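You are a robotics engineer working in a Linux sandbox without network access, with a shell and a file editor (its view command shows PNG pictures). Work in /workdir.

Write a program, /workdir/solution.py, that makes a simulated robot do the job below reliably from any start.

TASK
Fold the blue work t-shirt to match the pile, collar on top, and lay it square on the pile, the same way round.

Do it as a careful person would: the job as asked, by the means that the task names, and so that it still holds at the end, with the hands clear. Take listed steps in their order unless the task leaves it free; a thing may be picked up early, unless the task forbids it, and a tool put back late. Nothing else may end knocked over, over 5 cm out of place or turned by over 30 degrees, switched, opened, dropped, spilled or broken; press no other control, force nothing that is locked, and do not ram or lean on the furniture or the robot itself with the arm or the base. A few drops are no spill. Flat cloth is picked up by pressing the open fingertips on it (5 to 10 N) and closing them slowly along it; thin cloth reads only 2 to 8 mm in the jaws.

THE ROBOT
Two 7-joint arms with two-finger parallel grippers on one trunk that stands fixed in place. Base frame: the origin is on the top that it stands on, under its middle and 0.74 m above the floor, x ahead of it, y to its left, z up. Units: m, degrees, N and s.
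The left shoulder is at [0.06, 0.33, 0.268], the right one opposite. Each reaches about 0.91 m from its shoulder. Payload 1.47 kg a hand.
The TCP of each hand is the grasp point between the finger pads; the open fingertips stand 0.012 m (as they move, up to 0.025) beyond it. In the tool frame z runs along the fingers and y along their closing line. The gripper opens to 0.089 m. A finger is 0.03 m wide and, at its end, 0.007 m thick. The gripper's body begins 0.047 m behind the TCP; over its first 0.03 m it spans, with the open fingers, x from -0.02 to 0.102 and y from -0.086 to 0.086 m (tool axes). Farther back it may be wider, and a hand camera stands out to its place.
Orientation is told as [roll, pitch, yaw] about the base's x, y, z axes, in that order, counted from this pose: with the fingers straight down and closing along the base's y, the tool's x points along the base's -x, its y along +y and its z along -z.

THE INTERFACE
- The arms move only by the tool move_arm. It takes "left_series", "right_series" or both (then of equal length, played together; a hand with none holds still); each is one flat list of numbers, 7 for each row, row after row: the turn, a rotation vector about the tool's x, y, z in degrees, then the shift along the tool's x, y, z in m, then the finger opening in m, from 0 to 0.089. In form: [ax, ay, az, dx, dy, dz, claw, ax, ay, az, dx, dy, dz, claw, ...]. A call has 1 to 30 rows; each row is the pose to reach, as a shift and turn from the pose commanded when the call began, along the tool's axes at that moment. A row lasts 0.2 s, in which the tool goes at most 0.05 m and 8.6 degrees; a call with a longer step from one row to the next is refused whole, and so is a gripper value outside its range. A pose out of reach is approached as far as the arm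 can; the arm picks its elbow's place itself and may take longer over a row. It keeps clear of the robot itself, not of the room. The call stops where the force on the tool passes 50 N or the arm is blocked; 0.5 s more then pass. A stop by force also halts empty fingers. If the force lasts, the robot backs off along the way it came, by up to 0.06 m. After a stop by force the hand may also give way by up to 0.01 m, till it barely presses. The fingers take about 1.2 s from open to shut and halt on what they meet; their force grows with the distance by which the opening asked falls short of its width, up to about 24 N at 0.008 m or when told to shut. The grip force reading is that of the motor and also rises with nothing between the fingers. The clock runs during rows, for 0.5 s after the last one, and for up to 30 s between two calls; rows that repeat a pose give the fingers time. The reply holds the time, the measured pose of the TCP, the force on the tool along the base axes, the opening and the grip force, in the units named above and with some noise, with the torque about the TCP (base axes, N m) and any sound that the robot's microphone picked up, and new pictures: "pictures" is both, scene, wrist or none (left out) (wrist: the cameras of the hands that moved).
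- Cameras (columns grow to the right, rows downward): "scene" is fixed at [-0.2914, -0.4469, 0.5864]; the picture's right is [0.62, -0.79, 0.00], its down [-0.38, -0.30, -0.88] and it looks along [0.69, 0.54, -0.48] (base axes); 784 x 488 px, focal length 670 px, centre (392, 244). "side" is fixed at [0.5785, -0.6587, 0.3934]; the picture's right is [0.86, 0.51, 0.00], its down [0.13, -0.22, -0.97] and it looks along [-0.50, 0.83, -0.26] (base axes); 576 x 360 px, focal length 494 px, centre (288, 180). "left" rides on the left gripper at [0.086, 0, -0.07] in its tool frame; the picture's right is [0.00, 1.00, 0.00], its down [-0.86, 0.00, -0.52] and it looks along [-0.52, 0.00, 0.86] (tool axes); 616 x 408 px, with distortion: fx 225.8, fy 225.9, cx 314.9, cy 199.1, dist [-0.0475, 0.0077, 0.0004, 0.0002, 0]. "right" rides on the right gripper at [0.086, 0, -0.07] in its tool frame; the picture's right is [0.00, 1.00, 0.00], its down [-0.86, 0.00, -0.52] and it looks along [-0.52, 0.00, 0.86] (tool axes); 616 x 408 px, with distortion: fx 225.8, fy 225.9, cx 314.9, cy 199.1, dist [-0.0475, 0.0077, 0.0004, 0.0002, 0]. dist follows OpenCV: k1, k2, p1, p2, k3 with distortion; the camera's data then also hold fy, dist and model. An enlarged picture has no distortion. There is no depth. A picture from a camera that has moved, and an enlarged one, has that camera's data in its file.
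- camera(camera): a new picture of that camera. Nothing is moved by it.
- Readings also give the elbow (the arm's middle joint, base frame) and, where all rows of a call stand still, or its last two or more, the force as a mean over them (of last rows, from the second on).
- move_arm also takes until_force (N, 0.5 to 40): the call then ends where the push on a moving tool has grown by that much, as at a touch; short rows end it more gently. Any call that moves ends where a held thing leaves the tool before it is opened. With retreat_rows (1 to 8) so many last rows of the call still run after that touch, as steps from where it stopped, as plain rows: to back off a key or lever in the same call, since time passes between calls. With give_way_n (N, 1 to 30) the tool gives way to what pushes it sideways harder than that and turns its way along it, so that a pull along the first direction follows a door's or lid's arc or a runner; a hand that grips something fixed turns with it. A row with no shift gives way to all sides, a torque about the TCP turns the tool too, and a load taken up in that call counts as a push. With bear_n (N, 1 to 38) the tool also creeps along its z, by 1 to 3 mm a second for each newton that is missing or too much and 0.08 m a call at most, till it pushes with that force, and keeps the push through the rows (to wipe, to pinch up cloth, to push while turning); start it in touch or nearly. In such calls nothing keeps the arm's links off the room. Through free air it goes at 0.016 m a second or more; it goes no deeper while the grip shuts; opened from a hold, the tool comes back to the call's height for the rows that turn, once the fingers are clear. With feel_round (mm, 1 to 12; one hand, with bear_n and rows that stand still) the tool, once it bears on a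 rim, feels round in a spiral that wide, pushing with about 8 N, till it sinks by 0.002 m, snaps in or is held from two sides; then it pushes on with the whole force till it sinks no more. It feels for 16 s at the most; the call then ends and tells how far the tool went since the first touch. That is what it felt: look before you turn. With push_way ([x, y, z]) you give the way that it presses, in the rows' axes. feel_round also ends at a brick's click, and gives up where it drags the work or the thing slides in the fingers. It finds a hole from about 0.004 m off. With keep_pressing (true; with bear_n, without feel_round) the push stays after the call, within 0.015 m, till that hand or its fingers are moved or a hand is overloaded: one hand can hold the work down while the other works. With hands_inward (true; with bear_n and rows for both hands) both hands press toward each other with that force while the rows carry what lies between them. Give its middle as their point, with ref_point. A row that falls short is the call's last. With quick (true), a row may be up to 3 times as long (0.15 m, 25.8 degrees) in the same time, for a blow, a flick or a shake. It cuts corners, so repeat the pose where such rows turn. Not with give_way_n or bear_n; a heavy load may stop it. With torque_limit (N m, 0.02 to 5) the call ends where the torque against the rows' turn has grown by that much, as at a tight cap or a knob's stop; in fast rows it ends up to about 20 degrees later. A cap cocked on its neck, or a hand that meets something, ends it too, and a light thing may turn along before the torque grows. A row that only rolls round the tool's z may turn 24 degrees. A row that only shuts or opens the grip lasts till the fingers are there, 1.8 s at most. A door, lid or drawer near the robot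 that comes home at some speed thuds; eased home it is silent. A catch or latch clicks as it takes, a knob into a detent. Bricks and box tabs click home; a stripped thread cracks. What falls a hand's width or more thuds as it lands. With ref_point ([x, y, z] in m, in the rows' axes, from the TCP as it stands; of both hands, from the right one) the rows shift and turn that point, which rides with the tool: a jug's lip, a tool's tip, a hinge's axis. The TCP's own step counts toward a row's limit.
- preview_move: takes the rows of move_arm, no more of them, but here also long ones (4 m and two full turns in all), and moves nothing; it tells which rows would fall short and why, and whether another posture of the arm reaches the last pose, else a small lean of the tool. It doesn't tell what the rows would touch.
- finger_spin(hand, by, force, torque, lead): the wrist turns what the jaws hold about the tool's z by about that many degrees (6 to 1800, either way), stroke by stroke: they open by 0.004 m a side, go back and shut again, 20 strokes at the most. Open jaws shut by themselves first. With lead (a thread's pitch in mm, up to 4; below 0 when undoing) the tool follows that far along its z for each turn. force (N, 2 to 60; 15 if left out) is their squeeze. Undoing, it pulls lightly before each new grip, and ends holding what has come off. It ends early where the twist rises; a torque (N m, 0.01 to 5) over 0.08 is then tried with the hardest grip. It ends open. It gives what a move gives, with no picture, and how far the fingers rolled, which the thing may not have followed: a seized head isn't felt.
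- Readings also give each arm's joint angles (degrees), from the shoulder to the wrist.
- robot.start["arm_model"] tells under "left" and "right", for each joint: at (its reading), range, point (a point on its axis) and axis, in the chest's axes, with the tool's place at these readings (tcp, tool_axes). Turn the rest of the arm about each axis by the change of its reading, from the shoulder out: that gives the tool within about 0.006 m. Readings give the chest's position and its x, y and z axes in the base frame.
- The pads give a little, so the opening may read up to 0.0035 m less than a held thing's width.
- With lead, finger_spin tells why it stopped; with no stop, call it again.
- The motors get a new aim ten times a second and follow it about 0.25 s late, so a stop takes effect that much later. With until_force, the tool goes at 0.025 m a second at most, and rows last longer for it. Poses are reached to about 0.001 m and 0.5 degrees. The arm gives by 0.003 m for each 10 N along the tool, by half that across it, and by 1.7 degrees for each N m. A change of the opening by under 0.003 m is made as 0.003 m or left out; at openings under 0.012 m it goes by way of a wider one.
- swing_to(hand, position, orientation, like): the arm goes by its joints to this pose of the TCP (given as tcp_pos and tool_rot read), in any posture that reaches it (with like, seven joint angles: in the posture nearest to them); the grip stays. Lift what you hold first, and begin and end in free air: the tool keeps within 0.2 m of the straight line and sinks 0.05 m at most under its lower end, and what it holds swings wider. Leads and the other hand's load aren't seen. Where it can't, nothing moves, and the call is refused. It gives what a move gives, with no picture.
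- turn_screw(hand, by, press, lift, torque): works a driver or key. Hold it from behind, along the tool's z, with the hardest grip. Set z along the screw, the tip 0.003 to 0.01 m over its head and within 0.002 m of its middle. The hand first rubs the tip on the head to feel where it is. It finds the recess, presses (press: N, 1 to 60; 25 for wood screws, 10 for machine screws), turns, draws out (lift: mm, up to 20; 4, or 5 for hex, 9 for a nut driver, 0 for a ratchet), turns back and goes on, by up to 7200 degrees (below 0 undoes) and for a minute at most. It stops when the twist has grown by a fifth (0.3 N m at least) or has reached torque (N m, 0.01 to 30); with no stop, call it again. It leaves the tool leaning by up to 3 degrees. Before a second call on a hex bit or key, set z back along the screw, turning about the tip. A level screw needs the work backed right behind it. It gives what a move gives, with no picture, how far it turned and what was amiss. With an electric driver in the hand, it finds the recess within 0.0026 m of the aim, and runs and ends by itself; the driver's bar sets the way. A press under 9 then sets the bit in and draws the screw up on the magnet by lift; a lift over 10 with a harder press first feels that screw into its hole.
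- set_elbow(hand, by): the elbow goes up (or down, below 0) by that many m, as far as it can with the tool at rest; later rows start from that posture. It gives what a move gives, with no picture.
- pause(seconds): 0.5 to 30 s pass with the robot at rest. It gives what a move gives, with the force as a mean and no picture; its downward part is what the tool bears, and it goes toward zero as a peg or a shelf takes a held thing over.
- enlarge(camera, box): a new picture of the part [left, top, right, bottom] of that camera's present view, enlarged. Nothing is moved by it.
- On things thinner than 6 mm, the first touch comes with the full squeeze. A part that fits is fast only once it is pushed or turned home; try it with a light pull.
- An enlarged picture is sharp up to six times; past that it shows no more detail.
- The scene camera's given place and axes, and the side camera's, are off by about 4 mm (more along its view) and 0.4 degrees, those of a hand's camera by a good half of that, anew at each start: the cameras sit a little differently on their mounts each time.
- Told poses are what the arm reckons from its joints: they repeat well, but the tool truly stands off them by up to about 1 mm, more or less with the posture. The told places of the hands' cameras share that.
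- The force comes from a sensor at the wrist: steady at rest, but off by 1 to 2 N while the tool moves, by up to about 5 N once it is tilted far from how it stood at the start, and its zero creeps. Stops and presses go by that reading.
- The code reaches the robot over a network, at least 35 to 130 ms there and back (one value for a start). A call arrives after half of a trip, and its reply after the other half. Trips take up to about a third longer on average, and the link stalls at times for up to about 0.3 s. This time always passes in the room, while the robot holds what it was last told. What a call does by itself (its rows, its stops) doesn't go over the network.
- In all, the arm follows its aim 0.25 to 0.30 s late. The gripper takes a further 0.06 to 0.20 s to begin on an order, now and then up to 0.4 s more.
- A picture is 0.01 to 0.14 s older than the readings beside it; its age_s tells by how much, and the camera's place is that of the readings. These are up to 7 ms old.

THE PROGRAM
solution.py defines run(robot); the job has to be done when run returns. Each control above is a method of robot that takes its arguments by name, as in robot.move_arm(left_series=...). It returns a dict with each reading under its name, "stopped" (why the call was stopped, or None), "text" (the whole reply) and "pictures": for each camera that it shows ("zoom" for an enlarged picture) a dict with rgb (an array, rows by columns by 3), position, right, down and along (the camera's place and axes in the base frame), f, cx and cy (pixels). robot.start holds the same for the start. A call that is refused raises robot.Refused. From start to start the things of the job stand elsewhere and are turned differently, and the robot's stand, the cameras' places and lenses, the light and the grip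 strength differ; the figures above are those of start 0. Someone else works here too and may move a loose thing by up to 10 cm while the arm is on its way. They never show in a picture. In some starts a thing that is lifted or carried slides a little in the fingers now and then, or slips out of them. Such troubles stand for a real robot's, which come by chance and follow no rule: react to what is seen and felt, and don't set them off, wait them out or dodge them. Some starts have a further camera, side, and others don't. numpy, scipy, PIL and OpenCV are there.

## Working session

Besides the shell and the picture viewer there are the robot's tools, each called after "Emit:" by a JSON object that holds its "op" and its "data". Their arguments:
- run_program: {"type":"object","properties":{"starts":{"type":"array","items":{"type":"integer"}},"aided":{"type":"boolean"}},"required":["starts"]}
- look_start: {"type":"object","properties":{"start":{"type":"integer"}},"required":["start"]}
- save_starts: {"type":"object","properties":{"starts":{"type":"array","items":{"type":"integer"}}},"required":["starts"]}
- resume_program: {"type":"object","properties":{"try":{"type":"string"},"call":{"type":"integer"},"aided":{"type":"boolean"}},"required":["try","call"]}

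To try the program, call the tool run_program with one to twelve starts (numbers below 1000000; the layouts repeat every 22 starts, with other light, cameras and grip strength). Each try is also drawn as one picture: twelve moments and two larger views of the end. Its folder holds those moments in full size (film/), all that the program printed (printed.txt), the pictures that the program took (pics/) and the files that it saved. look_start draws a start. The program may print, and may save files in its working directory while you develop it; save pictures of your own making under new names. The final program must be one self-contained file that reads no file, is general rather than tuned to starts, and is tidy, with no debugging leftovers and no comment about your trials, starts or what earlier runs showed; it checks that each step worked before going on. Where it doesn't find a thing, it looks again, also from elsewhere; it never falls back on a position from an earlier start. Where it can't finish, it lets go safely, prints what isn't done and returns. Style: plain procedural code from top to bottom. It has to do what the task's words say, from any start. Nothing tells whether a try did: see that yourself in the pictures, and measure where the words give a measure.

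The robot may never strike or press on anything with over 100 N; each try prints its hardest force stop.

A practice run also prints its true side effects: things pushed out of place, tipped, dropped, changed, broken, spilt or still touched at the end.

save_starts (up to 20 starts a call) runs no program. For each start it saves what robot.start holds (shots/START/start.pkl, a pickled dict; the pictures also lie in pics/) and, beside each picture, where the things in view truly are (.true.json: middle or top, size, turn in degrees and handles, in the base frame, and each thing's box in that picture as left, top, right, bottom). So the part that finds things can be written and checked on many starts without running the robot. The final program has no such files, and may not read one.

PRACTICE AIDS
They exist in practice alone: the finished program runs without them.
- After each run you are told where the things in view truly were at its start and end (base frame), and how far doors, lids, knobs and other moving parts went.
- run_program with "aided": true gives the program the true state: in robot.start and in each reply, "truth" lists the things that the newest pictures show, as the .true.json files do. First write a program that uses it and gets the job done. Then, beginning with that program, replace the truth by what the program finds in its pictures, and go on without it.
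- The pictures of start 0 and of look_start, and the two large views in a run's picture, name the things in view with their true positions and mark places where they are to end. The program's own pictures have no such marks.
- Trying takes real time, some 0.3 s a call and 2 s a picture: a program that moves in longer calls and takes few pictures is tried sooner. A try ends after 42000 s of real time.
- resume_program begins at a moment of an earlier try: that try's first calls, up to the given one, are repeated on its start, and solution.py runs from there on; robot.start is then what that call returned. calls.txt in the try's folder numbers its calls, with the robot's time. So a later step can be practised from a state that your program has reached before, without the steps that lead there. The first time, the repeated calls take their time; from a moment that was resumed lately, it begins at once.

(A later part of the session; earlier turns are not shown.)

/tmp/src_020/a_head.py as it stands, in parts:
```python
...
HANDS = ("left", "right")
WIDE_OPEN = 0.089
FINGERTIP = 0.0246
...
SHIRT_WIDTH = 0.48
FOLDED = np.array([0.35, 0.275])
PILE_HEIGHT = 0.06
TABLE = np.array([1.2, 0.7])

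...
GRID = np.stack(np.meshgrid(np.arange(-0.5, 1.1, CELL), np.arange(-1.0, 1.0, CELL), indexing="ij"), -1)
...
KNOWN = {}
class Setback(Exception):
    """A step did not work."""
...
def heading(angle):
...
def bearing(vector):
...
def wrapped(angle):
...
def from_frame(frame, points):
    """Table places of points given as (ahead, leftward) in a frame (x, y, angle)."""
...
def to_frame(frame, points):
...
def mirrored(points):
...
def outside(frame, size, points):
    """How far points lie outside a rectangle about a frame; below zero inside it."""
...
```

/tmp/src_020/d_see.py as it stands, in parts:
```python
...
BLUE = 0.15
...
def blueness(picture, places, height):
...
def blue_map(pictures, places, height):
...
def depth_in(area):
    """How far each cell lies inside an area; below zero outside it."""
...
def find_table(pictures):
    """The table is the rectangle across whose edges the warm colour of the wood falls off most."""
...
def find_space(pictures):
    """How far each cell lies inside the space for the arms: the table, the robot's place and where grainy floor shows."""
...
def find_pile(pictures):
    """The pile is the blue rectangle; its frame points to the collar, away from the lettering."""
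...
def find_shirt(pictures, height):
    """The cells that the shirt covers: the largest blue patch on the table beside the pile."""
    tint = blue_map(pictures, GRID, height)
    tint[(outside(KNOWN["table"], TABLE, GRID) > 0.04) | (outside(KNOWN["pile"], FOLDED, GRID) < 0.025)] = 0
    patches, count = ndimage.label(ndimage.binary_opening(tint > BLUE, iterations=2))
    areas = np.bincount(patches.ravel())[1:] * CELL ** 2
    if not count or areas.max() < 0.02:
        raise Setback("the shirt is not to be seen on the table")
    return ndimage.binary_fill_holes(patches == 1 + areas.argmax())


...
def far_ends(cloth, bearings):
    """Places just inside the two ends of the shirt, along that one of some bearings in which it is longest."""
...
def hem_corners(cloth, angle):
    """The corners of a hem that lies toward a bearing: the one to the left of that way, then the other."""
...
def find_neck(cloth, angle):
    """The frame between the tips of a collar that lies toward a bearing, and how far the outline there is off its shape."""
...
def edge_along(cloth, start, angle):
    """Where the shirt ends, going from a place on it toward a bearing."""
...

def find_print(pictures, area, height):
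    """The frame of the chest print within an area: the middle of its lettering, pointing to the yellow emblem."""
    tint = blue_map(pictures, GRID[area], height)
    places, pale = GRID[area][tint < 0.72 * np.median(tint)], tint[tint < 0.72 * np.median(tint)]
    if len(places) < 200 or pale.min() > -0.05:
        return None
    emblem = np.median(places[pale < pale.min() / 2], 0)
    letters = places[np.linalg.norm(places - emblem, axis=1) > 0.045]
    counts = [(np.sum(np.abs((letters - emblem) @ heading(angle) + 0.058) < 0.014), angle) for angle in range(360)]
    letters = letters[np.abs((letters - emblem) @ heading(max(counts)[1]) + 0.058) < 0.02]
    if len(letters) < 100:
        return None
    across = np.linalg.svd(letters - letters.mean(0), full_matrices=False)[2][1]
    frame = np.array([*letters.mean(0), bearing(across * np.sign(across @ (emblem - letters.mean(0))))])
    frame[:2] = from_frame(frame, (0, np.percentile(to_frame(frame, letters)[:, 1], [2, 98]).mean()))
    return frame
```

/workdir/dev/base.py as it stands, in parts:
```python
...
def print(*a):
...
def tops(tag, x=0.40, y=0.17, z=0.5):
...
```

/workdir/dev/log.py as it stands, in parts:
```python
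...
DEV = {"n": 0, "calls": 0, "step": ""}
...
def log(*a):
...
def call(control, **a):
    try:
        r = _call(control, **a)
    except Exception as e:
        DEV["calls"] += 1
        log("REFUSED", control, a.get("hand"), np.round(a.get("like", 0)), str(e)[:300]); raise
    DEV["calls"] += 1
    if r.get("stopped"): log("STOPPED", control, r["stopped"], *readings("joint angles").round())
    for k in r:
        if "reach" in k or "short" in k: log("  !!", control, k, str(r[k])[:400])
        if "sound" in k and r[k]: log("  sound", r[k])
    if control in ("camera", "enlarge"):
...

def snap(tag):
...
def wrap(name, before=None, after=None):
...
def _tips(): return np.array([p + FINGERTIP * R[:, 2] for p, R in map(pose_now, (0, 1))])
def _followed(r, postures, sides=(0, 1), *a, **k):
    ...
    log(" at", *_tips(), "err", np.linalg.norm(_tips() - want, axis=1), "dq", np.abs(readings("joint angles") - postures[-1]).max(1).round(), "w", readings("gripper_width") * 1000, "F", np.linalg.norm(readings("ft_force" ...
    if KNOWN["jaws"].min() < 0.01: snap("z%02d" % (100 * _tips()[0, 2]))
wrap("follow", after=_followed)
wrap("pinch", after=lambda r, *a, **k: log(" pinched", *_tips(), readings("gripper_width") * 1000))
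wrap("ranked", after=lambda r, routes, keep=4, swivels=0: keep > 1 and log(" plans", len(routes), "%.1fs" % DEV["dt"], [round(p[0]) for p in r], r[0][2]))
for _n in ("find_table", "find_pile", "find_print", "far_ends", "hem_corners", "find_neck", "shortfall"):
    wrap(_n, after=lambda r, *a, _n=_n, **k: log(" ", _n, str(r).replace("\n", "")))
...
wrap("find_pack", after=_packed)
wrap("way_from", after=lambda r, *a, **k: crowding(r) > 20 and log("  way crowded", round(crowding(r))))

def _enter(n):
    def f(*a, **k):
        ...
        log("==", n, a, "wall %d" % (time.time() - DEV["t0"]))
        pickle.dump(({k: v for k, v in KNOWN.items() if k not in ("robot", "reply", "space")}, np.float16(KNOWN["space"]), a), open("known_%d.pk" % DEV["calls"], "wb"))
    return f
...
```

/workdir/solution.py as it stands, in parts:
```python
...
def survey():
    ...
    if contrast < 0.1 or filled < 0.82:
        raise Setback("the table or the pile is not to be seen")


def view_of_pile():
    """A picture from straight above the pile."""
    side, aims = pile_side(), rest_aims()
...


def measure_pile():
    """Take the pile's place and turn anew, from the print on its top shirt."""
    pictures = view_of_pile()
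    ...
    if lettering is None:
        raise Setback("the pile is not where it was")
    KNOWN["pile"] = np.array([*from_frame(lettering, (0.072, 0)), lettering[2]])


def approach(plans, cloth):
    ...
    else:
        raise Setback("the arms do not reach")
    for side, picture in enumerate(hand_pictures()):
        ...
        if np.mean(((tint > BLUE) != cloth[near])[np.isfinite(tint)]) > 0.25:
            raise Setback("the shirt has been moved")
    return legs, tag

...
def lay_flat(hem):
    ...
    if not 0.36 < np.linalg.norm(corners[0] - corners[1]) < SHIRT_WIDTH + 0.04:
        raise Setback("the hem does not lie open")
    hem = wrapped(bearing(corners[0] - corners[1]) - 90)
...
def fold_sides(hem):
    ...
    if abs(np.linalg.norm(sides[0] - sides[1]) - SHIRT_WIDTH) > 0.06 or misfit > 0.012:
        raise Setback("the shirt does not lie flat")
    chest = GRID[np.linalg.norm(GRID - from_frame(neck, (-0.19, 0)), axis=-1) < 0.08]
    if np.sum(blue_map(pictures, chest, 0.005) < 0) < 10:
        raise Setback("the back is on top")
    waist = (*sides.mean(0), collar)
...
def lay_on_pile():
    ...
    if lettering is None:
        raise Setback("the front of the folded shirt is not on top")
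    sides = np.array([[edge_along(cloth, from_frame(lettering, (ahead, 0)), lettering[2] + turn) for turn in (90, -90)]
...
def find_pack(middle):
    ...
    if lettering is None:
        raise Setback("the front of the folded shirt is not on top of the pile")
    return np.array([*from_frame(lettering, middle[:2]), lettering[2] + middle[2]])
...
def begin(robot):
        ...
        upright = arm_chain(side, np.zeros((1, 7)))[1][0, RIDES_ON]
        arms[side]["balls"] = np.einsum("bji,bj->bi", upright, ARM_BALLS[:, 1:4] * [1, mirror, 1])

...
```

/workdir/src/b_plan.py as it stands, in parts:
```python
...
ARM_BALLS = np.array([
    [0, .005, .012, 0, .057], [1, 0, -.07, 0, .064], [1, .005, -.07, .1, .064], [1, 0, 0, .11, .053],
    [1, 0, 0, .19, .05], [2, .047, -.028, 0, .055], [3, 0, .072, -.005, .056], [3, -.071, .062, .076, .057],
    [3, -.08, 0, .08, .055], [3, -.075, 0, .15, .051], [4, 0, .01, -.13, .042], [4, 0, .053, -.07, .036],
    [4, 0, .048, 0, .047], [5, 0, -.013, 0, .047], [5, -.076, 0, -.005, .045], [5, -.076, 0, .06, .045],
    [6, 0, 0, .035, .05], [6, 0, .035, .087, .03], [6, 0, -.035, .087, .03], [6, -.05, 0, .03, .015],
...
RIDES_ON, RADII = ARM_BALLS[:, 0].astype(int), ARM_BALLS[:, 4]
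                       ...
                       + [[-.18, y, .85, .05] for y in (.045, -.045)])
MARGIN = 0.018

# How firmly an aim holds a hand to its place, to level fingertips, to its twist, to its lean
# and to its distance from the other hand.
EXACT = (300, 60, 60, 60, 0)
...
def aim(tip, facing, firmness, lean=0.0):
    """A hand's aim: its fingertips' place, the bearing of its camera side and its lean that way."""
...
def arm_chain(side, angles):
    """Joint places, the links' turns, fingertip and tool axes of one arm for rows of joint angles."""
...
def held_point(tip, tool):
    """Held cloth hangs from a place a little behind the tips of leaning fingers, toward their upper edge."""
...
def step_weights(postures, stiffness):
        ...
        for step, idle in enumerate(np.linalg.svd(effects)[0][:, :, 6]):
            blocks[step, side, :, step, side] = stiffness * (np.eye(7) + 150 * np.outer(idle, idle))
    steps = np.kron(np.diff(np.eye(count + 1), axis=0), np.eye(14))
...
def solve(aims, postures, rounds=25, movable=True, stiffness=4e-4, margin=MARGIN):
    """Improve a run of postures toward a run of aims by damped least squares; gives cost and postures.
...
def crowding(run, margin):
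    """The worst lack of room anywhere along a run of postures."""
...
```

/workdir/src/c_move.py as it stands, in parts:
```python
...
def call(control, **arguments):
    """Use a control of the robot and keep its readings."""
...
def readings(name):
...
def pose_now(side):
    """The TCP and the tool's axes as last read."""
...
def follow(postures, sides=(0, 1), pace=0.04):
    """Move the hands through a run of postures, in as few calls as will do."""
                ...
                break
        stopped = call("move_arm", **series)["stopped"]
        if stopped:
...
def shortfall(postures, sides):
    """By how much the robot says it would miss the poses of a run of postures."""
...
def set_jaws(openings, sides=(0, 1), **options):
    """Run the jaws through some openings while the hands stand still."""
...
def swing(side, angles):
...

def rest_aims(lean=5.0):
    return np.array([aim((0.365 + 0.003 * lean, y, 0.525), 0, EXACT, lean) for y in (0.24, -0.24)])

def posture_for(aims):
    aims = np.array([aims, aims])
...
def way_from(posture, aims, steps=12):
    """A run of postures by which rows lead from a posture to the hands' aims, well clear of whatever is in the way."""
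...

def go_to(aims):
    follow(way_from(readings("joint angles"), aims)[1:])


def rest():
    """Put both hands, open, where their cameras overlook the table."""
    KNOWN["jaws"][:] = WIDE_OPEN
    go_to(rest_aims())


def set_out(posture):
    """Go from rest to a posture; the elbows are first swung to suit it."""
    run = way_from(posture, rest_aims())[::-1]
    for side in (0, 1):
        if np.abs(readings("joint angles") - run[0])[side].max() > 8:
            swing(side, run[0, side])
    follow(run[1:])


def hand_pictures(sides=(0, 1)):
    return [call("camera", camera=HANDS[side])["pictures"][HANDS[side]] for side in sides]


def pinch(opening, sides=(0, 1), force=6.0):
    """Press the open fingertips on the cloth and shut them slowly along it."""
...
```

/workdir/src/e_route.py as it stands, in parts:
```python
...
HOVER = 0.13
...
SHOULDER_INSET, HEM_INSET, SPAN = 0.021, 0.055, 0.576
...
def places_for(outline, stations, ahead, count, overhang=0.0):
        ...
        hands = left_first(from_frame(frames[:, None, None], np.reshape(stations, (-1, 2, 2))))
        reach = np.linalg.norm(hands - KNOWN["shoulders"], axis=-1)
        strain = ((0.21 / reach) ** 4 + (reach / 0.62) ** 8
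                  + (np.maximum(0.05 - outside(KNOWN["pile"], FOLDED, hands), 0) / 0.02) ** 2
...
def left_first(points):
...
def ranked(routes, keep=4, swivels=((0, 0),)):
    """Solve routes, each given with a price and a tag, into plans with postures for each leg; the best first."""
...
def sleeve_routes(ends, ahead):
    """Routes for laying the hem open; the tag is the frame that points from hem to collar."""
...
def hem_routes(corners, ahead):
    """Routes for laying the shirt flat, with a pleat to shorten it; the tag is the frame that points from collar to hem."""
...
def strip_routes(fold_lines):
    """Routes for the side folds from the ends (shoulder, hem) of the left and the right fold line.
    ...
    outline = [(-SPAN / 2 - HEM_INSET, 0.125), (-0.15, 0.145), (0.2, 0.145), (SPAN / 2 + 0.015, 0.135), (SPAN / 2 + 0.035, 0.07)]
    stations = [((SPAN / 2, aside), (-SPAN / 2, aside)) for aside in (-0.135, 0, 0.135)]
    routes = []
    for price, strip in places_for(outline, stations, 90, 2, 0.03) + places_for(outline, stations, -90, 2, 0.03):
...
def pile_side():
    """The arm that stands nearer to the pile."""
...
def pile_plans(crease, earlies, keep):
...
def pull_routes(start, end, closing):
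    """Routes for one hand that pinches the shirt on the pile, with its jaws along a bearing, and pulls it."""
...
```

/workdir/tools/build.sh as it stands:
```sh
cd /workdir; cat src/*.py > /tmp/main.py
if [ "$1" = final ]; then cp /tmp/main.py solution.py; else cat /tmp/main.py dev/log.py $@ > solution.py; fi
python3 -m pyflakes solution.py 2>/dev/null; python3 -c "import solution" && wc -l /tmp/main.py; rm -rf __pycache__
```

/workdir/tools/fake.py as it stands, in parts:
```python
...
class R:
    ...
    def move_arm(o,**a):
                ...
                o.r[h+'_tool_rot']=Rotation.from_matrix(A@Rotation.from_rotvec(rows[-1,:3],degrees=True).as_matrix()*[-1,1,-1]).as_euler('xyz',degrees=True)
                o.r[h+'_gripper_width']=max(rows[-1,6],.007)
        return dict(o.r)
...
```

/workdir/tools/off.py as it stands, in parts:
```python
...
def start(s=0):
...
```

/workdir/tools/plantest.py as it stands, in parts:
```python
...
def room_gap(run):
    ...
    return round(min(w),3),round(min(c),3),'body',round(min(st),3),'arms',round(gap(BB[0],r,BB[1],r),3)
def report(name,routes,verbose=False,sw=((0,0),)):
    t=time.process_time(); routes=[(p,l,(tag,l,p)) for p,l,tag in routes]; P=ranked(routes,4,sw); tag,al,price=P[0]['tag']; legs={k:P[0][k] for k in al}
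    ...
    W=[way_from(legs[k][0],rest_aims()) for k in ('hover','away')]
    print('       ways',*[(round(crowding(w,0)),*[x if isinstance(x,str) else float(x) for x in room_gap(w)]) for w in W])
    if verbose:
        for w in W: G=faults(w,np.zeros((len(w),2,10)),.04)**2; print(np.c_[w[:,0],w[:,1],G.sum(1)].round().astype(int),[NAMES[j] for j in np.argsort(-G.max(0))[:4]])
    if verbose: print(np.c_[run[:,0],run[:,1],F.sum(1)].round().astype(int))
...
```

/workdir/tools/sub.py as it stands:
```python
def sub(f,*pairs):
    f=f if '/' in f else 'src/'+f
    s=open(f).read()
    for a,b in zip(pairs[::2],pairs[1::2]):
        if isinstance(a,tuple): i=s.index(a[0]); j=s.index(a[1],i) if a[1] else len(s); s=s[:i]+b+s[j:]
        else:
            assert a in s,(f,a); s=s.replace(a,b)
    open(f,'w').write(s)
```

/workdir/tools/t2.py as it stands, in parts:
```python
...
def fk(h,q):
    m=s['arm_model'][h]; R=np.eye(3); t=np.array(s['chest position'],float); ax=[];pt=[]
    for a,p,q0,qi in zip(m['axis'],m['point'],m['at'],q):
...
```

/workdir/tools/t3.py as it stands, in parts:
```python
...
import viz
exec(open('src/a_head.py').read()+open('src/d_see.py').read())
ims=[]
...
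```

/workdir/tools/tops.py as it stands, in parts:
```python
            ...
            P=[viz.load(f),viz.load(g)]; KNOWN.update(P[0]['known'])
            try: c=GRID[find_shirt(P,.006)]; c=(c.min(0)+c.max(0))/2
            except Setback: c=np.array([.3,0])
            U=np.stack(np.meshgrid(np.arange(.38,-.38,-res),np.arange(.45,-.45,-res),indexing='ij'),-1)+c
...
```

```bash
cd /workdir && cat > /tmp/e.py <<'E'
exec(open('tools/sub.py').read())
sub('e_route.py',
"""        reach = np.linalg.norm(hands - KNOWN["shoulders"], axis=-1)
        strain = ((0.21 / reach) ** 4 + (reach / 0.62) ** 8""","""        reach, to_other = (np.linalg.norm(hands - KNOWN["shoulders"][::order], axis=-1) for order in (1, -1))
        strain = ((0.21 / np.minimum(reach, to_other)) ** 4 + (reach / 0.62) ** 8""",
"""for aside in (-0.135, 0, 0.135)]
""","""for aside in (-0.135, 0, 0.135)] + [mirrored([(-0.03, 0.13)])]
""")
sub('c_move.py',
("def rest_aims","def posture_for"),'''def rest_aims(lean=5.0, outward=0.0):
    return np.array([aim((0.365 + 0.003 * lean, 0.24 * sign, 0.525), outward * sign, EXACT, lean) for sign in (1, -1)])


''',
("def pinch(",None),'''def pinch(opening, sides):
    """Press the open fingertips on the cloth and shut them slowly along it."""
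    closing = np.linspace(opening, 0, int(opening / 0.014) + 2)
    set_jaws([opening, opening, *closing], sides, bear_n=6.0)


def check_grip(least, sides):
    for side in sides:
        if readings("gripper_width")[side] < least:
            raise Setback(f"the {HANDS[side]} hand does not hold the cloth")


''')
sub('d_see.py','''def find_print(''','''def emblem_shows(pictures, places):
    """Whether the yellow emblem of the shirt's front shows at any of some places on the cloth."""
    return np.sum(blue_map(pictures, places, 0.005) < 0) > 12


def find_print(''',
'''beside the pile."""''','''beside the pile, if there is one."""''',
'''        raise Setback("the shirt is not to be seen on the table")''','''        return None''')
E
python3 /tmp/e.py; cat > src/f_steps.py <<'E'
# ---------------------------------------------------------------- looking round

# The lean and the outward turn of the resting hands for one look after another.
LOOKS = ((5, 0), (30, 0), (20, 45))


def look_for_shirt(height):
    """Pictures from above the table and the cells that the shirt covers."""
    pictures = []
    for look in LOOKS:
        go_to(rest_aims(*look))
        pictures += hand_pictures()
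        cloth = find_shirt(pictures, height)
        if cloth is not None:
            return pictures, cloth
    raise Setback("the shirt is not to be seen on the table", survey)


def view_of_pile():
    """A picture from straight above the pile."""
    side, aims = pile_side(), rest_aims()
    way = KNOWN["pile"][:2] - KNOWN["shoulders"][side]
    place = KNOWN["shoulders"][side] + max(np.linalg.norm(way) - 0.06, 0.3) * heading(bearing(way))
    aims[side] = aim((*place, 0.5), bearing(way), EXACT)
    go_to(aims)
    return hand_pictures([side])


def measure_pile():
    """Take the pile's place and turn anew, from the print on its top shirt."""
    pictures = view_of_pile()
    KNOWN["space"] = np.maximum(KNOWN["space"], find_space(pictures))
    top = ndimage.binary_fill_holes(blue_map(pictures, GRID, PILE_HEIGHT) > BLUE)
    lettering = find_print(pictures, (depth_in(top) > 0.03) & (outside(KNOWN["pile"], FOLDED, GRID) < 0.04), PILE_HEIGHT)
    if lettering is None:
        raise Setback("the pile is not where it was", survey)
    KNOWN["pile"] = np.array([*from_frame(lettering, (LETTERING_BEHIND, 0)), lettering[2]])


# ---------------------------------------------------------------- the parts of a handling

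def approach(plans, cloth):
    """Hover over the cloth for the best plan that the robot finds in reach; gives that plan."""
    queue = [(0.008, plan) for plan in plans if crowding(np.concatenate([plan[leg] for leg in plan["aims"]]), 0) < 10]
    while queue:
        slack, plan = queue.pop(0)
        set_out(plan["hover"][0])
        short = shortfall(np.concatenate([plan[leg] for leg in plan["aims"]])[1:], (0, 1))
        if short < slack:
            break
        if short < 0.03:
            queue.append((0.03, plan))
    else:
        raise Setback("the arms do not reach")
    for side, picture in enumerate(hand_pictures()):
        near = np.linalg.norm(GRID - plan["aims"]["down"][-1][side, :2], axis=-1) < 0.08
        tint = blueness(picture, GRID[near], 0.008)
        if np.mean(((tint > BLUE) != cloth[near])[np.isfinite(tint)]) > 0.25:
            raise Setback("the shirt has been moved")
    return plan


def take(plan, opening, least, sides=(0, 1)):
    """Pinch the cloth and lift it; the jaws must read that width at least."""
    KNOWN["jaws"][list(sides)] = opening
    KNOWN["plan"] = plan
    follow(plan["down"], sides, 0.02)
    pinch(opening, sides)
    for postures in plan["lift"][:1], plan["lift"][1:]:
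        check_grip(least, sides)
        follow(postures, sides)
    check_grip(least, sides)


def draw_taut(plan):
    """Part the hands till the cloth pulls, and fit the rest of the plan to that spread."""
    slack, wide = (np.subtract(*plan["aims"][leg][-1][:, :3]) for leg in ("lift", "apart"))
    across, reserve = wide / np.linalg.norm(wide), np.linalg.norm(wide - slack)
    rows = np.zeros((2, 16, 7))
    for side, sign in enumerate((0.5, -0.5)):
        rows[side, :, 3:6] = np.linspace(0, sign * reserve * across @ pose_now(side)[1], 17)[1:]
    call("move_arm", left_series=rows[0].ravel().tolist(), right_series=rows[1].ravel().tolist(), until_force=3)
    check_grip(0.001, (0, 1))
    left, right = (held_point(place + FINGERTIP * axes[:, 2], axes) for place, axes in map(pose_now, (0, 1)))
    spread = (left - right) @ across - reserve / 7
    aims = np.concatenate([plan["aims"][leg] for leg in ("apart", "apart", "lay", "away")])
    excess = np.maximum((aims[:, 0, :3] - aims[:, 1, :3]) @ across - spread, 0)
    aims[:, :, :3] -= excess[:, None, None] * [across / 2, -across / 2]
    guess = np.concatenate([[readings("joint angles")] * 2, plan["lay"], plan["away"]])
    run = solve(aims, guess, 15, np.arange(len(aims))[:, None] > 0)[1]
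    plan.update(lay=run[2:-1], away=run[-1:])


def let_go(plan, sides=(0, 1)):
    set_jaws([0.035], sides)
    follow(plan["away"], sides)
    KNOWN["plan"] = None


def stand_back():
    """Take the cloth back to where it was pinched and let go; tells whether it had left the table."""
    plan = KNOWN["plan"]
    if plan is None:
        return False
    run = np.concatenate([plan[leg] for leg in ("down", "lift", "lay")])
    tips = np.stack([arm_chain(side, run[:, side])[2] for side in (0, 1)], 1)
    reached = np.linalg.norm(tips - readings("tcp_pos"), axis=-1).sum(1).argmin()
    if KNOWN["jaws"].min() == 0 and reached > 1:
        follow(np.r_[run[reached:1:-1], [run[:2].mean(0)]])
    set_jaws([0.035])
    follow(plan["hover"] if readings("tcp_pos")[:, 2].min() < HOVER and reached <= 1 else [])
    KNOWN["plan"] = None
    return reached > 2


# ---------------------------------------------------------------- the steps

def survey():
    """Find the table and the pile."""
    for side, angles in zip((1, 0), posture_for(rest_aims())[::-1]):
        swing(side, angles)
    pictures = hand_pictures()
    for look in LOOKS[1:]:
        go_to(rest_aims(*look))
        pictures += hand_pictures()
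        table, contrast = find_table(pictures)
        pile, filled = find_pile(pictures)
        if contrast > 0.1 and filled > 0.82:
            break
    else:
        raise Setback("the table or the pile is not to be seen")
    KNOWN.update(table=table, pile=pile, hem=0 if abs(pile[2]) > 90 else 180, sleeves=range(0, 180, 3))
    KNOWN["space"] = find_space(pictures)
    measure_pile()


def open_hem():
    """Hang the shirt from its sleeves and lay it down with its hem open."""
    _, cloth = look_for_shirt(0.012)
    ends = left_first(far_ends(cloth, KNOWN["sleeves"]))
    routes = sleeve_routes(ends, 180 if abs(KNOWN["hem"]) < 90 else 0)
    plan = approach(ranked(routes, 4, [(0, 0), (30, 30), (-30, -30)]), cloth)
    take(plan, 0.045, 0.0015)
    draw_taut(plan)
    follow(plan["lay"])
    let_go(plan)
    KNOWN.update(hem=wrapped(plan["tag"][2] + 180), sleeves=[plan["tag"][2] + 90], front_up=False)


def lay_flat():
    """Hang the shirt from its hem and lay it down flat."""
    pictures, cloth = look_for_shirt(0.004)
    KNOWN["front_up"] |= emblem_shows(pictures, GRID[depth_in(cloth) > 0.04])
    corners = hem_corners(cloth, KNOWN["hem"])
    if not 0.36 < np.linalg.norm(corners[0] - corners[1]) < SHIRT_WIDTH + 0.04:
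        raise Setback("the hem does not lie open", open_hem)
    hem = wrapped(bearing(corners[0] - corners[1]) - 90)
    points = corners - 0.032 * heading(hem + np.array([45, -45]))
    plan = approach(ranked(hem_routes(points, 0 if abs(hem) < 90 else 180)), cloth)
    take(plan, 0.04, 0.0015)
    draw_taut(plan)
    follow(plan["lay"][:3])
    chest = GRID[np.linalg.norm(GRID - from_frame(plan["tag"], (0.2, 0)), axis=-1) < 0.08]
    KNOWN["front_up"] |= emblem_shows(hand_pictures(), chest)
    follow(plan["lay"][3:])
    let_go(plan)
    KNOWN["hem"] = wrapped(plan["tag"][2])


def crease_of(strip, behind):
    return from_frame(strip, mirrored([(-behind, 0.088)]))


def fold_sides():
    """Fold both sides of the shirt under it."""
    pictures, cloth = look_for_shirt(0.004)
    corners = hem_corners(cloth, KNOWN["hem"])
    collar = bearing(corners[0] - corners[1]) + 90
    neck, misfit = find_neck(cloth, collar)
    sides = np.array([edge_along(cloth, corners.mean(0) + HEM_INSET * heading(collar), collar + turn) for turn in (90, -90)])
    if abs(np.linalg.norm(sides[0] - sides[1]) - SHIRT_WIDTH) > 0.06 or misfit > 0.012:
        raise Setback("the shirt does not lie flat", lay_flat)
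    if not KNOWN["front_up"] and not emblem_shows(pictures, GRID[depth_in(cloth) > 0.04]):
        KNOWN.update(hem=wrapped(collar), sleeves=[collar + 90])
        raise Setback("the back is on top", open_hem)
    waist = (*sides.mean(0), collar)
    lines = [np.array([edge_along(cloth, from_frame(neck, (-0.1, aside)), neck[2]) - SHOULDER_INSET * heading(neck[2]),
                       edge_along(cloth, from_frame(waist, (0, aside)), collar + 180) + HEM_INSET * heading(collar)])
             for aside in (0.135, -0.135)]
    routes = strip_routes(lines)
    onward = {strip: pile_plans(crease_of(strip, 0.03), [2], 1)[0]["cost"] for strip in {tuple(tag) for _, _, tag in routes}}
    plan = approach(ranked([(price + onward[tuple(tag)], legs, tag) for price, legs, tag in routes]), cloth)
    take(plan, 0.04, 0.0015)
    draw_taut(plan)
    follow(plan["lay"][:3])
    follow(plan["lay"][3:])
    let_go(plan)


def lay_on_pile():
    """Halve the shirt and lay it on the pile."""
    measure_pile()
    pictures, cloth = look_for_shirt(0.008)
    lettering = find_print(pictures, depth_in(cloth) > 0.02, 0.012)
    if lettering is None:
        raise Setback("the front of the folded shirt is not on top", open_hem)
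    sides = np.array([[edge_along(cloth, from_frame(lettering, (ahead, 0)), lettering[2] + turn) for turn in (90, -90)]
                      for ahead in np.linspace(-0.3, 0.14, 12)])
    slope, aside = np.polyfit(*to_frame(lettering, sides.mean(1)).T, 1)
    strip = np.array([*from_frame(lettering, (0, aside)), lettering[2] + np.degrees(slope)])
    KNOWN["middle"] = np.array([*to_frame(lettering, from_frame(strip, (LETTERING_BEHIND, 0))), np.degrees(slope)])
    plan = approach(pile_plans(crease_of(strip, 0.112), (0, 2, 3), 5), cloth)
    take(plan, 0.07, 0.0045)
    draw_taut(plan)
    together = len(plan["lay"]) - plan["tag"]
    follow(plan["lay"][:3], pace=0.025)
    follow(plan["lay"][3:together], pace=0.02)
    if plan["tag"]:
        set_jaws([0.035], [1 - pile_side()])
        follow(plan["lay"][together:][:1], [1 - pile_side()])
        follow(plan["lay"][together:], pace=0.02)
    let_go(plan)


def find_pack():
    """The frame of the folded shirt on the pile."""
    lettering = find_print(view_of_pile(), outside(KNOWN["pile"], FOLDED, GRID) < -0.02, PILE_HEIGHT + 0.03)
    if lettering is None:
        raise Setback("the front of the folded shirt is not on top of the pile")
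    return np.array([*from_frame(lettering, KNOWN["middle"][:2]), lettering[2] + KNOWN["middle"][2]])


def pull(start, end, closing):
    sides = [pile_side()]
    plan = ranked(pull_routes(start, end, closing))[0]
    set_out(plan["hover"][0])
    take(plan, 0.06, 0.003, sides)
    follow(plan["lay"], sides, 0.015)
    let_go(plan, sides)


def square_up():
    """See that the shirt lies square on the pile."""
    find_pack()
    rest()


def begin(robot):
    chest = np.array(robot.start["chest position"])
    arms = [{name: np.array(value, float) for name, value in robot.start["arm_model"][hand].items()} for hand in HANDS]
    KNOWN.update(robot=robot, reply=robot.start, chest=chest, arms=arms, jaws=np.full(2, WIDE_OPEN), plan=None,
                 shoulders=np.array([(chest + arm["point"][0])[:2] for arm in arms]),
                 space=np.ones(GRID.shape[:2]), pile=np.array([9.0, 9.0, 0.0]))
    for side, mirror in enumerate((1, -1)):
        upright = arm_chain(side, np.zeros((1, 7)))[1][0, RIDES_ON]
        arms[side]["balls"] = np.einsum("bji,bj->bi", upright, ARM_BALLS[:, 1:4] * [1, mirror, 1])


def run(robot):
    begin(robot)
    for step in survey, open_hem, lay_flat, fold_sides, lay_on_pile, square_up:
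        step()
E
cat > /tmp/e.py <<'E'
exec(open('tools/sub.py').read())
sub('a_head.py',"PILE_HEIGHT = 0.06\n","LETTERING_BEHIND = 0.072\nPILE_HEIGHT = 0.06\n")
sub('c_move.py',("def go_to","def hand_pictures"),'''def go_to(aims):
    """Take both hands, open, to their aims, unless they are there."""
    run = way_from(readings("joint angles"), aims)
    if np.abs(run[-1] - run[0]).max() > 4 or KNOWN["jaws"].min() < WIDE_OPEN:
        KNOWN["jaws"][:] = WIDE_OPEN
        follow(run[1:])


def rest():
    """Put both hands where their cameras overlook the table."""
    go_to(rest_aims())


def set_out(posture):
    """Go to a posture by way of the resting place, where the elbows are swung to suit it."""
    rest()
    run = way_from(posture, rest_aims())[::-1]
    for side in (0, 1):
        if np.abs(readings("joint angles") - run[0])[side].max() > 8:
            swing(side, run[0, side])
    follow(run[1:])


''')
sub('dev/log.py',"[round(p[0]) for p in r], r[0][2]","[round(p['cost']) for p in r], r[0]['tag']",
"""crowding(r) > 20 and log("  way crowded", round(crowding(r))))""","""crowding(r, 0.008) > 0.3 and log("  way crowded", round(crowding(r, 0.008), 1), round(crowding(r, 0), 1)))
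def _lean(): return np.array([np.degrees(np.arccos(-pose_now(i)[1][2, 2])) for i in (0, 1)]).round()
def _spread(): return np.linalg.norm(np.subtract(*[held_point(p + FINGERTIP * R[:, 2], R) for p, R in map(pose_now, (0, 1))]))
def _taut(r, plan):
    log(" taut %.3f -> %.3f" % (DEV["slack"], _spread()), "lean", _lean(), "w", readings("gripper_width") * 1000, "dF", np.linalg.norm(readings("ft_force") - DEV["F"], axis=1).round(1)); snap("z%02d" % (100 * _tips()[0, 2]))
wrap("draw_taut", lambda p: DEV.update(slack=_spread(), F=readings("ft_force")), _taut)""",
"""if KNOWN["jaws"].min() < 0.01: snap""","""if KNOWN["jaws"].min() < 0.01 and 0.21 < _tips()[0, 2] < 0.36: snap""",
""""find_neck", "shortfall")""",""""find_neck", "shortfall", "emblem_shows")""",
"""log("STOPPED", control, r["stopped"], *readings("joint angles").round())""","""log("  stop", r["stopped"][:60]) if "until_force" in a else log("STOPPED", control, r["stopped"], *readings("joint angles").round())""",
'("robot", "reply", "space")','("robot", "reply", "space", "plan")')
sub('tools/tops.py',"""            try: c=GRID[find_shirt(P,.006)]; c=(c.min(0)+c.max(0))/2
            except Setback: c=np.array([.3,0])""","""            c=find_shirt(P,.006); c=np.array([.3,0]) if c is None else (GRID[c].min(0)+GRID[c].max(0))/2""")
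sub('tools/fake.py',"""                o.r[h+'_gripper_width']""","""                q=S.readings('joint angles')[i]
                for row in rows:
                    T=A@Rotation.from_rotvec(row[:3],degrees=True).as_matrix(); P=p+A@row[3:6]+S.FINGERTIP*T[:,2]
                    for _ in range(4):
                        pl,tu,tip,tool=[x[0] for x in S.arm_chain(i,q[None])]; ax=np.einsum('kij,kj->ki',tu,S.KNOWN['arms'][i]['axis'])
                        J=np.c_[np.cross(ax,tip-pl),ax].T; q=q+np.degrees(J.T@np.linalg.solve(J@J.T+1e-4*np.eye(6),np.r_[P-tip,Rotation.from_matrix(T@tool.T).as_rotvec()]))
                o.r[h+'_joint angles']=q
                o.r[h+'_gripper_width']""")
E
python3 /tmp/e.py; bash tools/build.sh && python3 tools/fake.py 3 | cut -c1-200
```

```text
1022 /tmp/main.py
[0 0] == survey () wall 0
[5 0]  at [0.455 0.24  0.525] [ 0.455 -0.24   0.525] err [0. 0.] dq [0. 0.] w [89. 89.] F [0. 0.]
[7 0]   find_table (array([ 0.239,  0.109, 90.5  ]), np.float64(0.6063192317360325))
[7 0]   find_pile (array([   0.369,   -0.245, -174.5  ]), np.float32(0.91999763))
[8 0]  at [0.38  0.24  0.525] [ 0.349 -0.25   0.5  ] err [0. 0.] dq [0. 6.] w [89. 89.] F [0. 0.]
[9 0]   find_print [   0.436   -0.243 -175.338]
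[9 0]    -> survey None
[9 0] == open_hem () wall 8
[10 0]  at [0.38  0.24  0.525] [ 0.38  -0.24   0.525] err [0. 0.] dq [0. 2.] w [89. 89.] F [0. 0.]
[12 0]   far_ends [[0.266 0.611] [0.293 0.048]]
[12 0]  plans 9 12.3s [9, 11, 11, 11] [  0.466   0.254 180.   ]
[15 0]  at [0.266 0.612 0.128] [0.294 0.048 0.129] err [0. 0.] dq [ 0. 11.] w [89. 89.] F [0. 0.]
[16 0]   shortfall 0.0
[19 0]  at [0.266 0.611 0.008] [0.293 0.048 0.008] err [0. 0.] dq [ 0. 10.] w [45. 45.] F [0. 0.]
[20 0]  pinched [0.266 0.611 0.008] [0.293 0.048 0.008] [7. 7.]
[21 0]  at [0.295 0.601 0.13 ] [0.32  0.039 0.13 ] err [0. 0.] dq [ 0. 12.] w [7. 7.] F [0. 0.]
[22 0]  at [0.524 0.529 0.558] [ 0.524 -0.02   0.558] err [0. 0.] dq [ 0. 12.] w [7. 7.] F [0. 0.]
[23 0]  taut 0.550 -> 0.630 lean [33. 35.] w [7. 7.] dF [0. 0.]
[26 0]  at [0.233 0.493 0.08 ] [0.233 0.013 0.08 ] err [0. 0.] dq [0. 0.] w [7. 7.] F [0. 0.]
[28 0]  at [0.238 0.495 0.178] [0.237 0.015 0.179] err [0. 0.] dq [0. 0.] w [35. 35.] F [0. 0.]
[28 0]    -> open_hem None
[28 0] == lay_flat () wall 26
[29 0]  at [0.38  0.24  0.525] [ 0.381 -0.24   0.526] err [0. 0.] dq [0. 7.] w [89. 89.] F [0. 0.]
[31 0]   emblem_shows True
[31 0]   hem_corners [[0.394 0.518] [0.324 0.055]]
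[31 0]  plans 8 5.2s [17, 17, 20, 21] [ 0.148  0.266 -5.   ]
[32 0]  at [0.38  0.24  0.525] [ 0.381 -0.24   0.526] err [0. 0.] dq [0. 6.] w [89. 89.] F [0. 0.]
[36 0]  at [0.369 0.5   0.128] [0.305 0.081 0.129] err [0. 0.] dq [0. 0.] w [89. 89.] F [0. 0.]
[37 0]   shortfall 0.0
[40 0]  at [0.368 0.499 0.008] [0.305 0.08  0.008] err [0. 0.] dq [0. 0.] w [40. 40.] F [0. 0.]
[41 0]  pinched [0.368 0.499 0.008] [0.305 0.08  0.008] [7. 7.]
[42 0]  at [0.356 0.497 0.14 ] [0.295 0.079 0.14 ] err [0. 0.] dq [2. 0.] w [7. 7.] F [0. 0.]
[43 0]  at [0.163 0.474 0.698] [0.128 0.072 0.697] err [0. 0.] dq [1. 1.] w [7. 7.] F [0. 0.]
[44 0]  taut 0.405 -> 0.450 lean [40. 47.] w [7. 7.] dF [0. 0.]
[47 0]  at [0.447 0.463 0.35 ] [0.408 0.02  0.35 ] err [0. 0.] dq [0. 4.] w [7. 7.] F [0. 0.]
[51 0]   emblem_shows True
[52 0]  at [0.541 0.457 0.012] [0.499 0.011 0.012] err [0. 0.] dq [1. 4.] w [7. 7.] F [0. 0.]
[54 0]  at [0.539 0.455 0.11 ] [0.5   0.013 0.111] err [0. 0.] dq [2. 4.] w [35. 35.] F [0. 0.]
[54 0]    -> lay_flat None
[54 0] == fold_sides () wall 36
[56 0]  at [0.38  0.24  0.525] [ 0.38  -0.24   0.525] err [0. 0.] dq [0. 3.] w [89. 89.] F [0. 0.]
[58 0]   hem_corners [[0.396 0.514] [0.306 0.026]]
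[58 0]   find_neck (array([  0.169,   0.366, 179.613]), np.float64(0.009493409049417445))
[58 0]  plans 32 11.2s [50, 56, 61, 62] [   0.316    0.29  -110.   ]
[60 0]  at [0.319 0.152 0.129] [0.197 0.232 0.129] err [0. 0.] dq [1. 9.] w [89. 89.] F [0. 0.]
[61 0]   shortfall 0.0
[64 0]  at [0.317 0.153 0.008] [0.198 0.231 0.008] err [0. 0.] dq [1. 7.] w [40. 40.] F [0. 0.]
[65 0]  pinched [0.317 0.153 0.008] [0.198 0.231 0.008] [7. 7.]
[66 0]  at [0.353 0.144 0.13 ] [0.213 0.22  0.129] err [0. 0.] dq [1. 9.] w [7. 7.] F [0. 0.]
[67 0]  at [0.486 0.525 0.509] [0.298 0.01  0.51 ] err [0. 0.] dq [ 2. 10.] w [7. 7.] F [0. 0.]
[68 0]  taut 0.546 -> 0.596 lean [26. 16.] w [7. 7.] dF [0. 0.]
[71 0]  at [0.274 0.618 0.275] [0.072 0.065 0.275] err [0. 0.] dq [0. 1.] w [7. 7.] F [0. 0.]
[74 0]  at [0.53  0.528 0.018] [ 0.325 -0.03   0.018] err [0. 0.] dq [1. 0.] w [7. 7.] F [0. 0.]
[76 0]  at [0.527 0.527 0.116] [ 0.327 -0.026  0.117] err [0. 0.] dq [1. 0.] w [35. 35.] F [0. 0.]
[76 0]    -> fold_sides None
[76 0] == lay_on_pile () wall 75
[77 0]  at [0.38  0.24  0.525] [ 0.352 -0.251  0.501] err [0. 0.] dq [ 0. 21.] w [89. 89.] F [0. 0.]
[78 0]   find_print [   0.436   -0.243 -175.338]
[78 0]   way crowded 4.8 0.7
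[79 0]  at [0.38  0.24  0.525] [ 0.381 -0.239  0.526] err [0. 0.] dq [0. 9.] w [89. 89.] F [0. 0.]
[81 0]   find_print None
[81 0] Traceback (most recent call last):
  File "/workdir/solution.py", line 1119, in run
    globals().get("experiment", _run)(robot)
    ~~~~~~~~~~~~~~~~~~~~~~~~~~~~~~~~~^^^^^^^
  File "/workdir/solution.py", line 1022, in run
    step()
    ~~~~^^
  File "/workdir/solution.py", line 1066, in g
    t = time.process_time(); r = f(*a, **k); DEV["dt"] = time.process_time() - t
                                 ~^^^^^^^^^
  File "/workdir/solution.py", line 966, in lay_on_pile
    raise Setback("the front of the folded shirt is not on top", open_hem)
solution.Setback: ('the front of the folded shirt is not on top', <function wrap.<locals>.g at 0x7eff3ae20e00>)

[81 0] END wall 78
```

```bash
cd /workdir && cat > /tmp/e.py <<'E'
exec(open('tools/sub.py').read())
sub('c_move.py',("def go_to","def rest()"),'''def go_to(aims):
    """Take both hands, open, to their aims, unless they are there."""
    tips = [place + FINGERTIP * axes[:, 2] for place, axes in map(pose_now, (0, 1))]
    if np.abs(tips - aims[:, :3]).max() > 0.015 or KNOWN["jaws"].min() < WIDE_OPEN:
        KNOWN["jaws"][:] = WIDE_OPEN
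        follow(way_from(readings("joint angles"), aims)[1:])


''')
sub('f_steps.py',"    go_to(aims)\n    return hand","    set_out(posture_for(aims))\n    return hand")
sub('b_plan.py',"150 * np.outer(idle, idle)","IDLE * np.outer(idle, idle)","MARGIN = 0.018\n","MARGIN = 0.018\nIDLE = 150\n")
sub('tools/plantest.py',"def report(","""def real(run):
    out=[run[0].copy()]
    for a,b in zip(run,run[1:]):
        Q=np.repeat(out[-1][None],4,0)
        for i in (0,1):
            _,_,tp,tl=arm_chain(i,np.array([a[i],b[i]])); q=out[-1][i]; S=Slerp([0,1],Rotation.from_matrix(tl))
            for k,t in enumerate((.25,.5,.75,1)):
                T=S(t).as_matrix(); P=tp[0]+t*(tp[1]-tp[0])
                for _ in range(2):
                    pl,tu,tip,tool=[x[0] for x in arm_chain(i,q[None])]; ax=np.einsum('kij,kj->ki',tu,KNOWN['arms'][i]['axis'])
                    J=np.c_[np.cross(ax,tip-pl),ax].T; q=q+np.degrees(J.T@np.linalg.solve(J@J.T+1e-4*np.eye(6),np.r_[P-tip,Rotation.from_matrix(T@tool.T).as_rotvec()]))
                Q[k,i]=q
        out+=list(Q)
    return np.array(out)[::4]
def realinfo(run):
    r=real(run); return 'dq %d hard %.1f'%(np.abs(r-run).max(),crowding(r,0))+' '+' '.join(x if isinstance(x,str) else '%.3f'%x for x in room_gap(r))
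if 'IDLE' in os.environ: IDLE=int(os.environ['IDLE'])
def report(""",
("    print('       ways'","    if verbose:\n"),"    print('     REAL',realinfo(run),'| out',realinfo(W[0][::-1]),'| back',realinfo(W[1]))\n")
E
python3 /tmp/e.py; (IDLE=150 python3 tools/plantest.py 134 16,8,1 > /tmp/o1 2>&1 & IDLE=800 python3 tools/plantest.py 134 16,8,1 > /tmp/o2 2>&1; wait; cat /tmp/o1 /tmp/o2 | sed 's/  */ /g; s/\b0\././g' | cut -c1-220)
```

```text
16 ('b', .528, -.394, 124)
 P1 n=9 12.8s [39, 39, 40, 47] price 24 [ .4 .092 225. ] fac [ . -90.] lean [18, -14] err .010 hard .0 room .272 .191 body .025 arms .225 Llean@2:2 Rlean@2:2
 REAL dq 3 hard .0 .272 .191 body .025 arms .225 | out dq 0 hard .0 .317 .188 body .039 arms .150 | back dq 5 hard .0 .361 .298 body .039 arms .133
 strips ([.316, .02, -55.0], 25, 25) ([.316, .032, 125.0], 36, 36)
 P3 n=16 10.5s [69, 69, 69, 69] price 50 [ .316 .02 -55. ] fac [-180. .] lean [0, -3] err .011 hard .0 room .339 .211 body .012 arms .066 Llean@9:2 Rlow22@14:1 Llean@9:1
 REAL dq 2 hard .0 .339 .211 body .011 arms .066 | out dq 4 hard .0 .364 .211 body .109 arms .070 | back dq 3 hard .0 .285 .300 body .092 arms .289
 P4 n=12 16.3s [9, 11, 11, 13] price 0 0 fac [-180. -180.] lean [1, -6] err .010 hard .0 room .037 .291 body .078 arms .018 Llean@9:2
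 REAL dq 1 hard .0 .037 .291 body .078 arms .018 | out dq 2 hard .0 .373 .297 body .121 arms .018 | back dq 2 hard .0 .044 .297 body .143 arms .020
8 ('D', .35, -.26, 99)
 P1 n=18 20.1s [9, 9, 9, 11] price 2 [ .46 .248 170. ] fac [-90. -90.] lean [-2, -1] err .008 hard .0 room .044 .137 body .057 arms .121 
 REAL dq 0 hard .0 .044 .137 body .057 arms .121 | out dq 11 hard .0 .039 .137 body .102 arms .121 | back dq 12 hard .0 .029 .147 body .130 arms .122
 strips ([.37, .278, 75.0], 6, 247) ([.352, .248, -110.0], 6, 27) ([.406, .254, -90.0], 4, 40) ([.388, .266, 95.0], 3, 270)
 P3 n=32 14.3s [40, 40, 54, 54] price 33 [ .352 .248 -110. ] fac [-180. .] lean [3, -3] err .005 hard .0 room .036 .106 body .092 arms .066 
 REAL dq 0 hard .0 .036 .106 body .092 arms .066 | out dq 13 hard .0 .037 .153 body .126 arms .040 | back dq 14 hard .0 .025 .153 body .173 arms .276
 P4 n=12 16.3s [11, 12, 27, 35] price 0 0 fac [-180. -180.] lean [-7, -7] err .005 hard .0 room .036 .047 body .067 arms .017 Rlevel@10:2
 REAL dq 1 hard .0 .036 .047 body .067 arms .017 | out dq 0 hard .0 .059 .048 body .109 arms .019 | back dq 5 hard .0 .046 .155 body .169 arms .022
1 ('B', .596, -.427, 127)
 P1 n=9 12.9s [33, 36, 46, 46] price 9 [ .442 .05 220. ] fac [ . -90.] lean [14, -3] err .013 hard .0 room .304 .235 body .013 arms .17 Llean@1:4 Llean@1:2 Llevel@8:1 Llean@9:1
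 REAL dq 6 hard .0 .304 .235 body .013 arms .170 | out dq 17 hard .0 .410 .234 body .022 arms .078 | back dq 15 hard .0 .390 .215 body .039 arms .083
 strips ([.274, -.058, -75.0], 12, 33) ([.322, -.028, -55.0], 8, 33) ([.346, .014, 125.0], 12, 41) ([.352, .032, 145.0], 19, 40)
 P3 n=32 15.2s [54, 54, 55, 55] price 41 [ .322 -.028 -55. ] fac [-180. .] lean [0, -3] err .008 hard .0 room .333 .151 body .033 arms .067 
 REAL dq 1 hard .0 .333 .151 body .032 arms .067 | out dq 1 hard .0 .415 .151 body .109 arms .070 | back dq 4 hard .0 .315 .234 body .087 arms .263
 P4 n=12 16.7s [16, 18, 18, 24] price 0 0 fac [-180. -180.] lean [1, -7] err .013 hard .0 room .037 .239 body .093 arms .017 Llean@9:3 Llean@9:2 Llean@9:1 Rlevel@10:1
 REAL dq 2 hard .0 .037 .239 body .093 arms .016 | out dq 17 hard .0 .401 .234 body .128 arms .018 | back dq 1 hard .0 .044 .234 body .137 arms .037
16 ('b', .528, -.394, 124)
 P1 n=9 13.4s [39, 45, 51, 53] price 24 [ .4 .092 225. ] fac [-90. -90.] lean [22, -14] err .010 hard .0 room .272 .191 body .016 arms .199 Llean@2:2 Rlean@2:2
 REAL dq 1 hard .0 .272 .191 body .016 arms .199 | out dq 0 hard .0 .316 .188 body .035 arms .224 | back dq 1 hard .0 .337 .298 body .036 arms .216
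 strips ([.316, .02, -55.0], 25, 25) ([.316, .032, 125.0], 36, 37)
 P3 n=16 7.2s [72, 97, 122, 161] price 50 [ .316 .02 -55. ] fac [-180. -180.] lean [-4, 4] err .012 hard .0 room .302 .216 body .038 arms .085 Llean@9:3 Llean@9:1 Rlow22@14:1
 REAL dq 2 hard .0 .302 .216 body .038 arms .085 | out dq 1 hard .0 .268 .181 body .110 arms .075 | back dq 0 hard .0 .240 .298 body .109 arms .208
 P4 n=12 9.7s [9, 11, 11, 14] price 0 0 fac [-180. -180.] lean [1, -6] err .010 hard .0 room .037 .297 body .078 arms .018 Llean@9:2
 REAL dq 2 hard .0 .037 .297 body .078 arms .018 | out dq 0 hard .0 .357 .297 body .121 arms .018 | back dq 0 hard .0 .044 .297 body .143 arms .019
8 ('D', .35, -.26, 99)
 P1 n=18 13.0s [9, 9, 9, 11] price 2 [ .46 .248 170. ] fac [-90. -90.] lean [-2, -1] err .008 hard .0 room .044 .137 body .057 arms .121 
 REAL dq 0 hard .0 .044 .137 body .057 arms .121 | out dq 2 hard .0 .035 .137 body .102 arms .120 | back dq 2 hard .0 .034 .147 body .130 arms .107
 strips ([.37, .278, 75.0], 6, 504) ([.352, .248, -110.0], 6, 27) ([.406, .254, -90.0], 4, 42) ([.388, .266, 95.0], 3, 1360)
 P3 n=32 15.4s [40, 40, 55, 55] price 33 [ .352 .248 -110. ] fac [-180. .] lean [3, -3] err .005 hard .0 room .036 .105 body .092 arms .066 
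 REAL dq 0 hard .0 .036 .106 body .092 arms .066 | out dq 2 hard .0 .034 .153 body .126 arms .038 | back dq 3 hard .0 .031 .153 body .173 arms .300
 P4 n=12 17.8s [11, 13, 27, 28] price 0 0 fac [-180. -180.] lean [-7, -7] err .005 hard .0 room .036 .047 body .067 arms .017 Rlevel@10:2
 REAL dq 2 hard .0 .036 .048 body .067 arms .017 | out dq 0 hard .0 .061 .049 body .109 arms .019 | back dq 1 hard .0 .047 .155 body .169 arms .022
1 ('B', .596, -.427, 127)
 P1 n=9 13.5s [38, 48, 49, 425] price 9 [ .442 .05 220. ] fac [ . -90.] lean [14, -3] err .013 hard .0 room .299 .253 body .013 arms .227 Llean@1:4 Llean@1:2 Rreg@2:2 Llevel@8:1 Rlean@8:1
 REAL dq 5 hard .0 .299 .252 body .013 arms .227 | out dq 2 hard .0 .376 .234 body .022 arms .057 | back dq 2 hard .0 .362 .234 body .084 arms .041
 strips ([.274, -.058, -75.0], 12, 33) ([.322, -.028, -55.0], 8, 33) ([.346, .014, 125.0], 12, 44) ([.352, .032, 145.0], 19, 51)
 P3 n=32 17.9s [54, 54, 55, 55] price 41 [ .322 -.028 -55. ] fac [-180. -180.] lean [0, 3] err .008 hard .0 room .294 .151 body .033 arms .101 
 REAL dq 1 hard .0 .294 .151 body .033 arms .101 | out dq 1 hard .0 .292 .146 body .106 arms .110 | back dq 0 hard .0 .297 .236 body .089 arms .265
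 P4 n=12 18.5s [16, 18, 18, 21] price 0 0 fac [-180. -180.] lean [1, -7] err .013 hard .0 room .037 .239 body .093 arms .017 Llean@9:3 Llean@9:2 Llean@9:1 Rlevel@10:1
 REAL dq 2 hard .0 .037 .239 body .093 arms .016 | out dq 27 hard .0 .244 .234 body .127 arms -.001 | back dq 0 hard .0 .044 .234 body .137 arms .037
```

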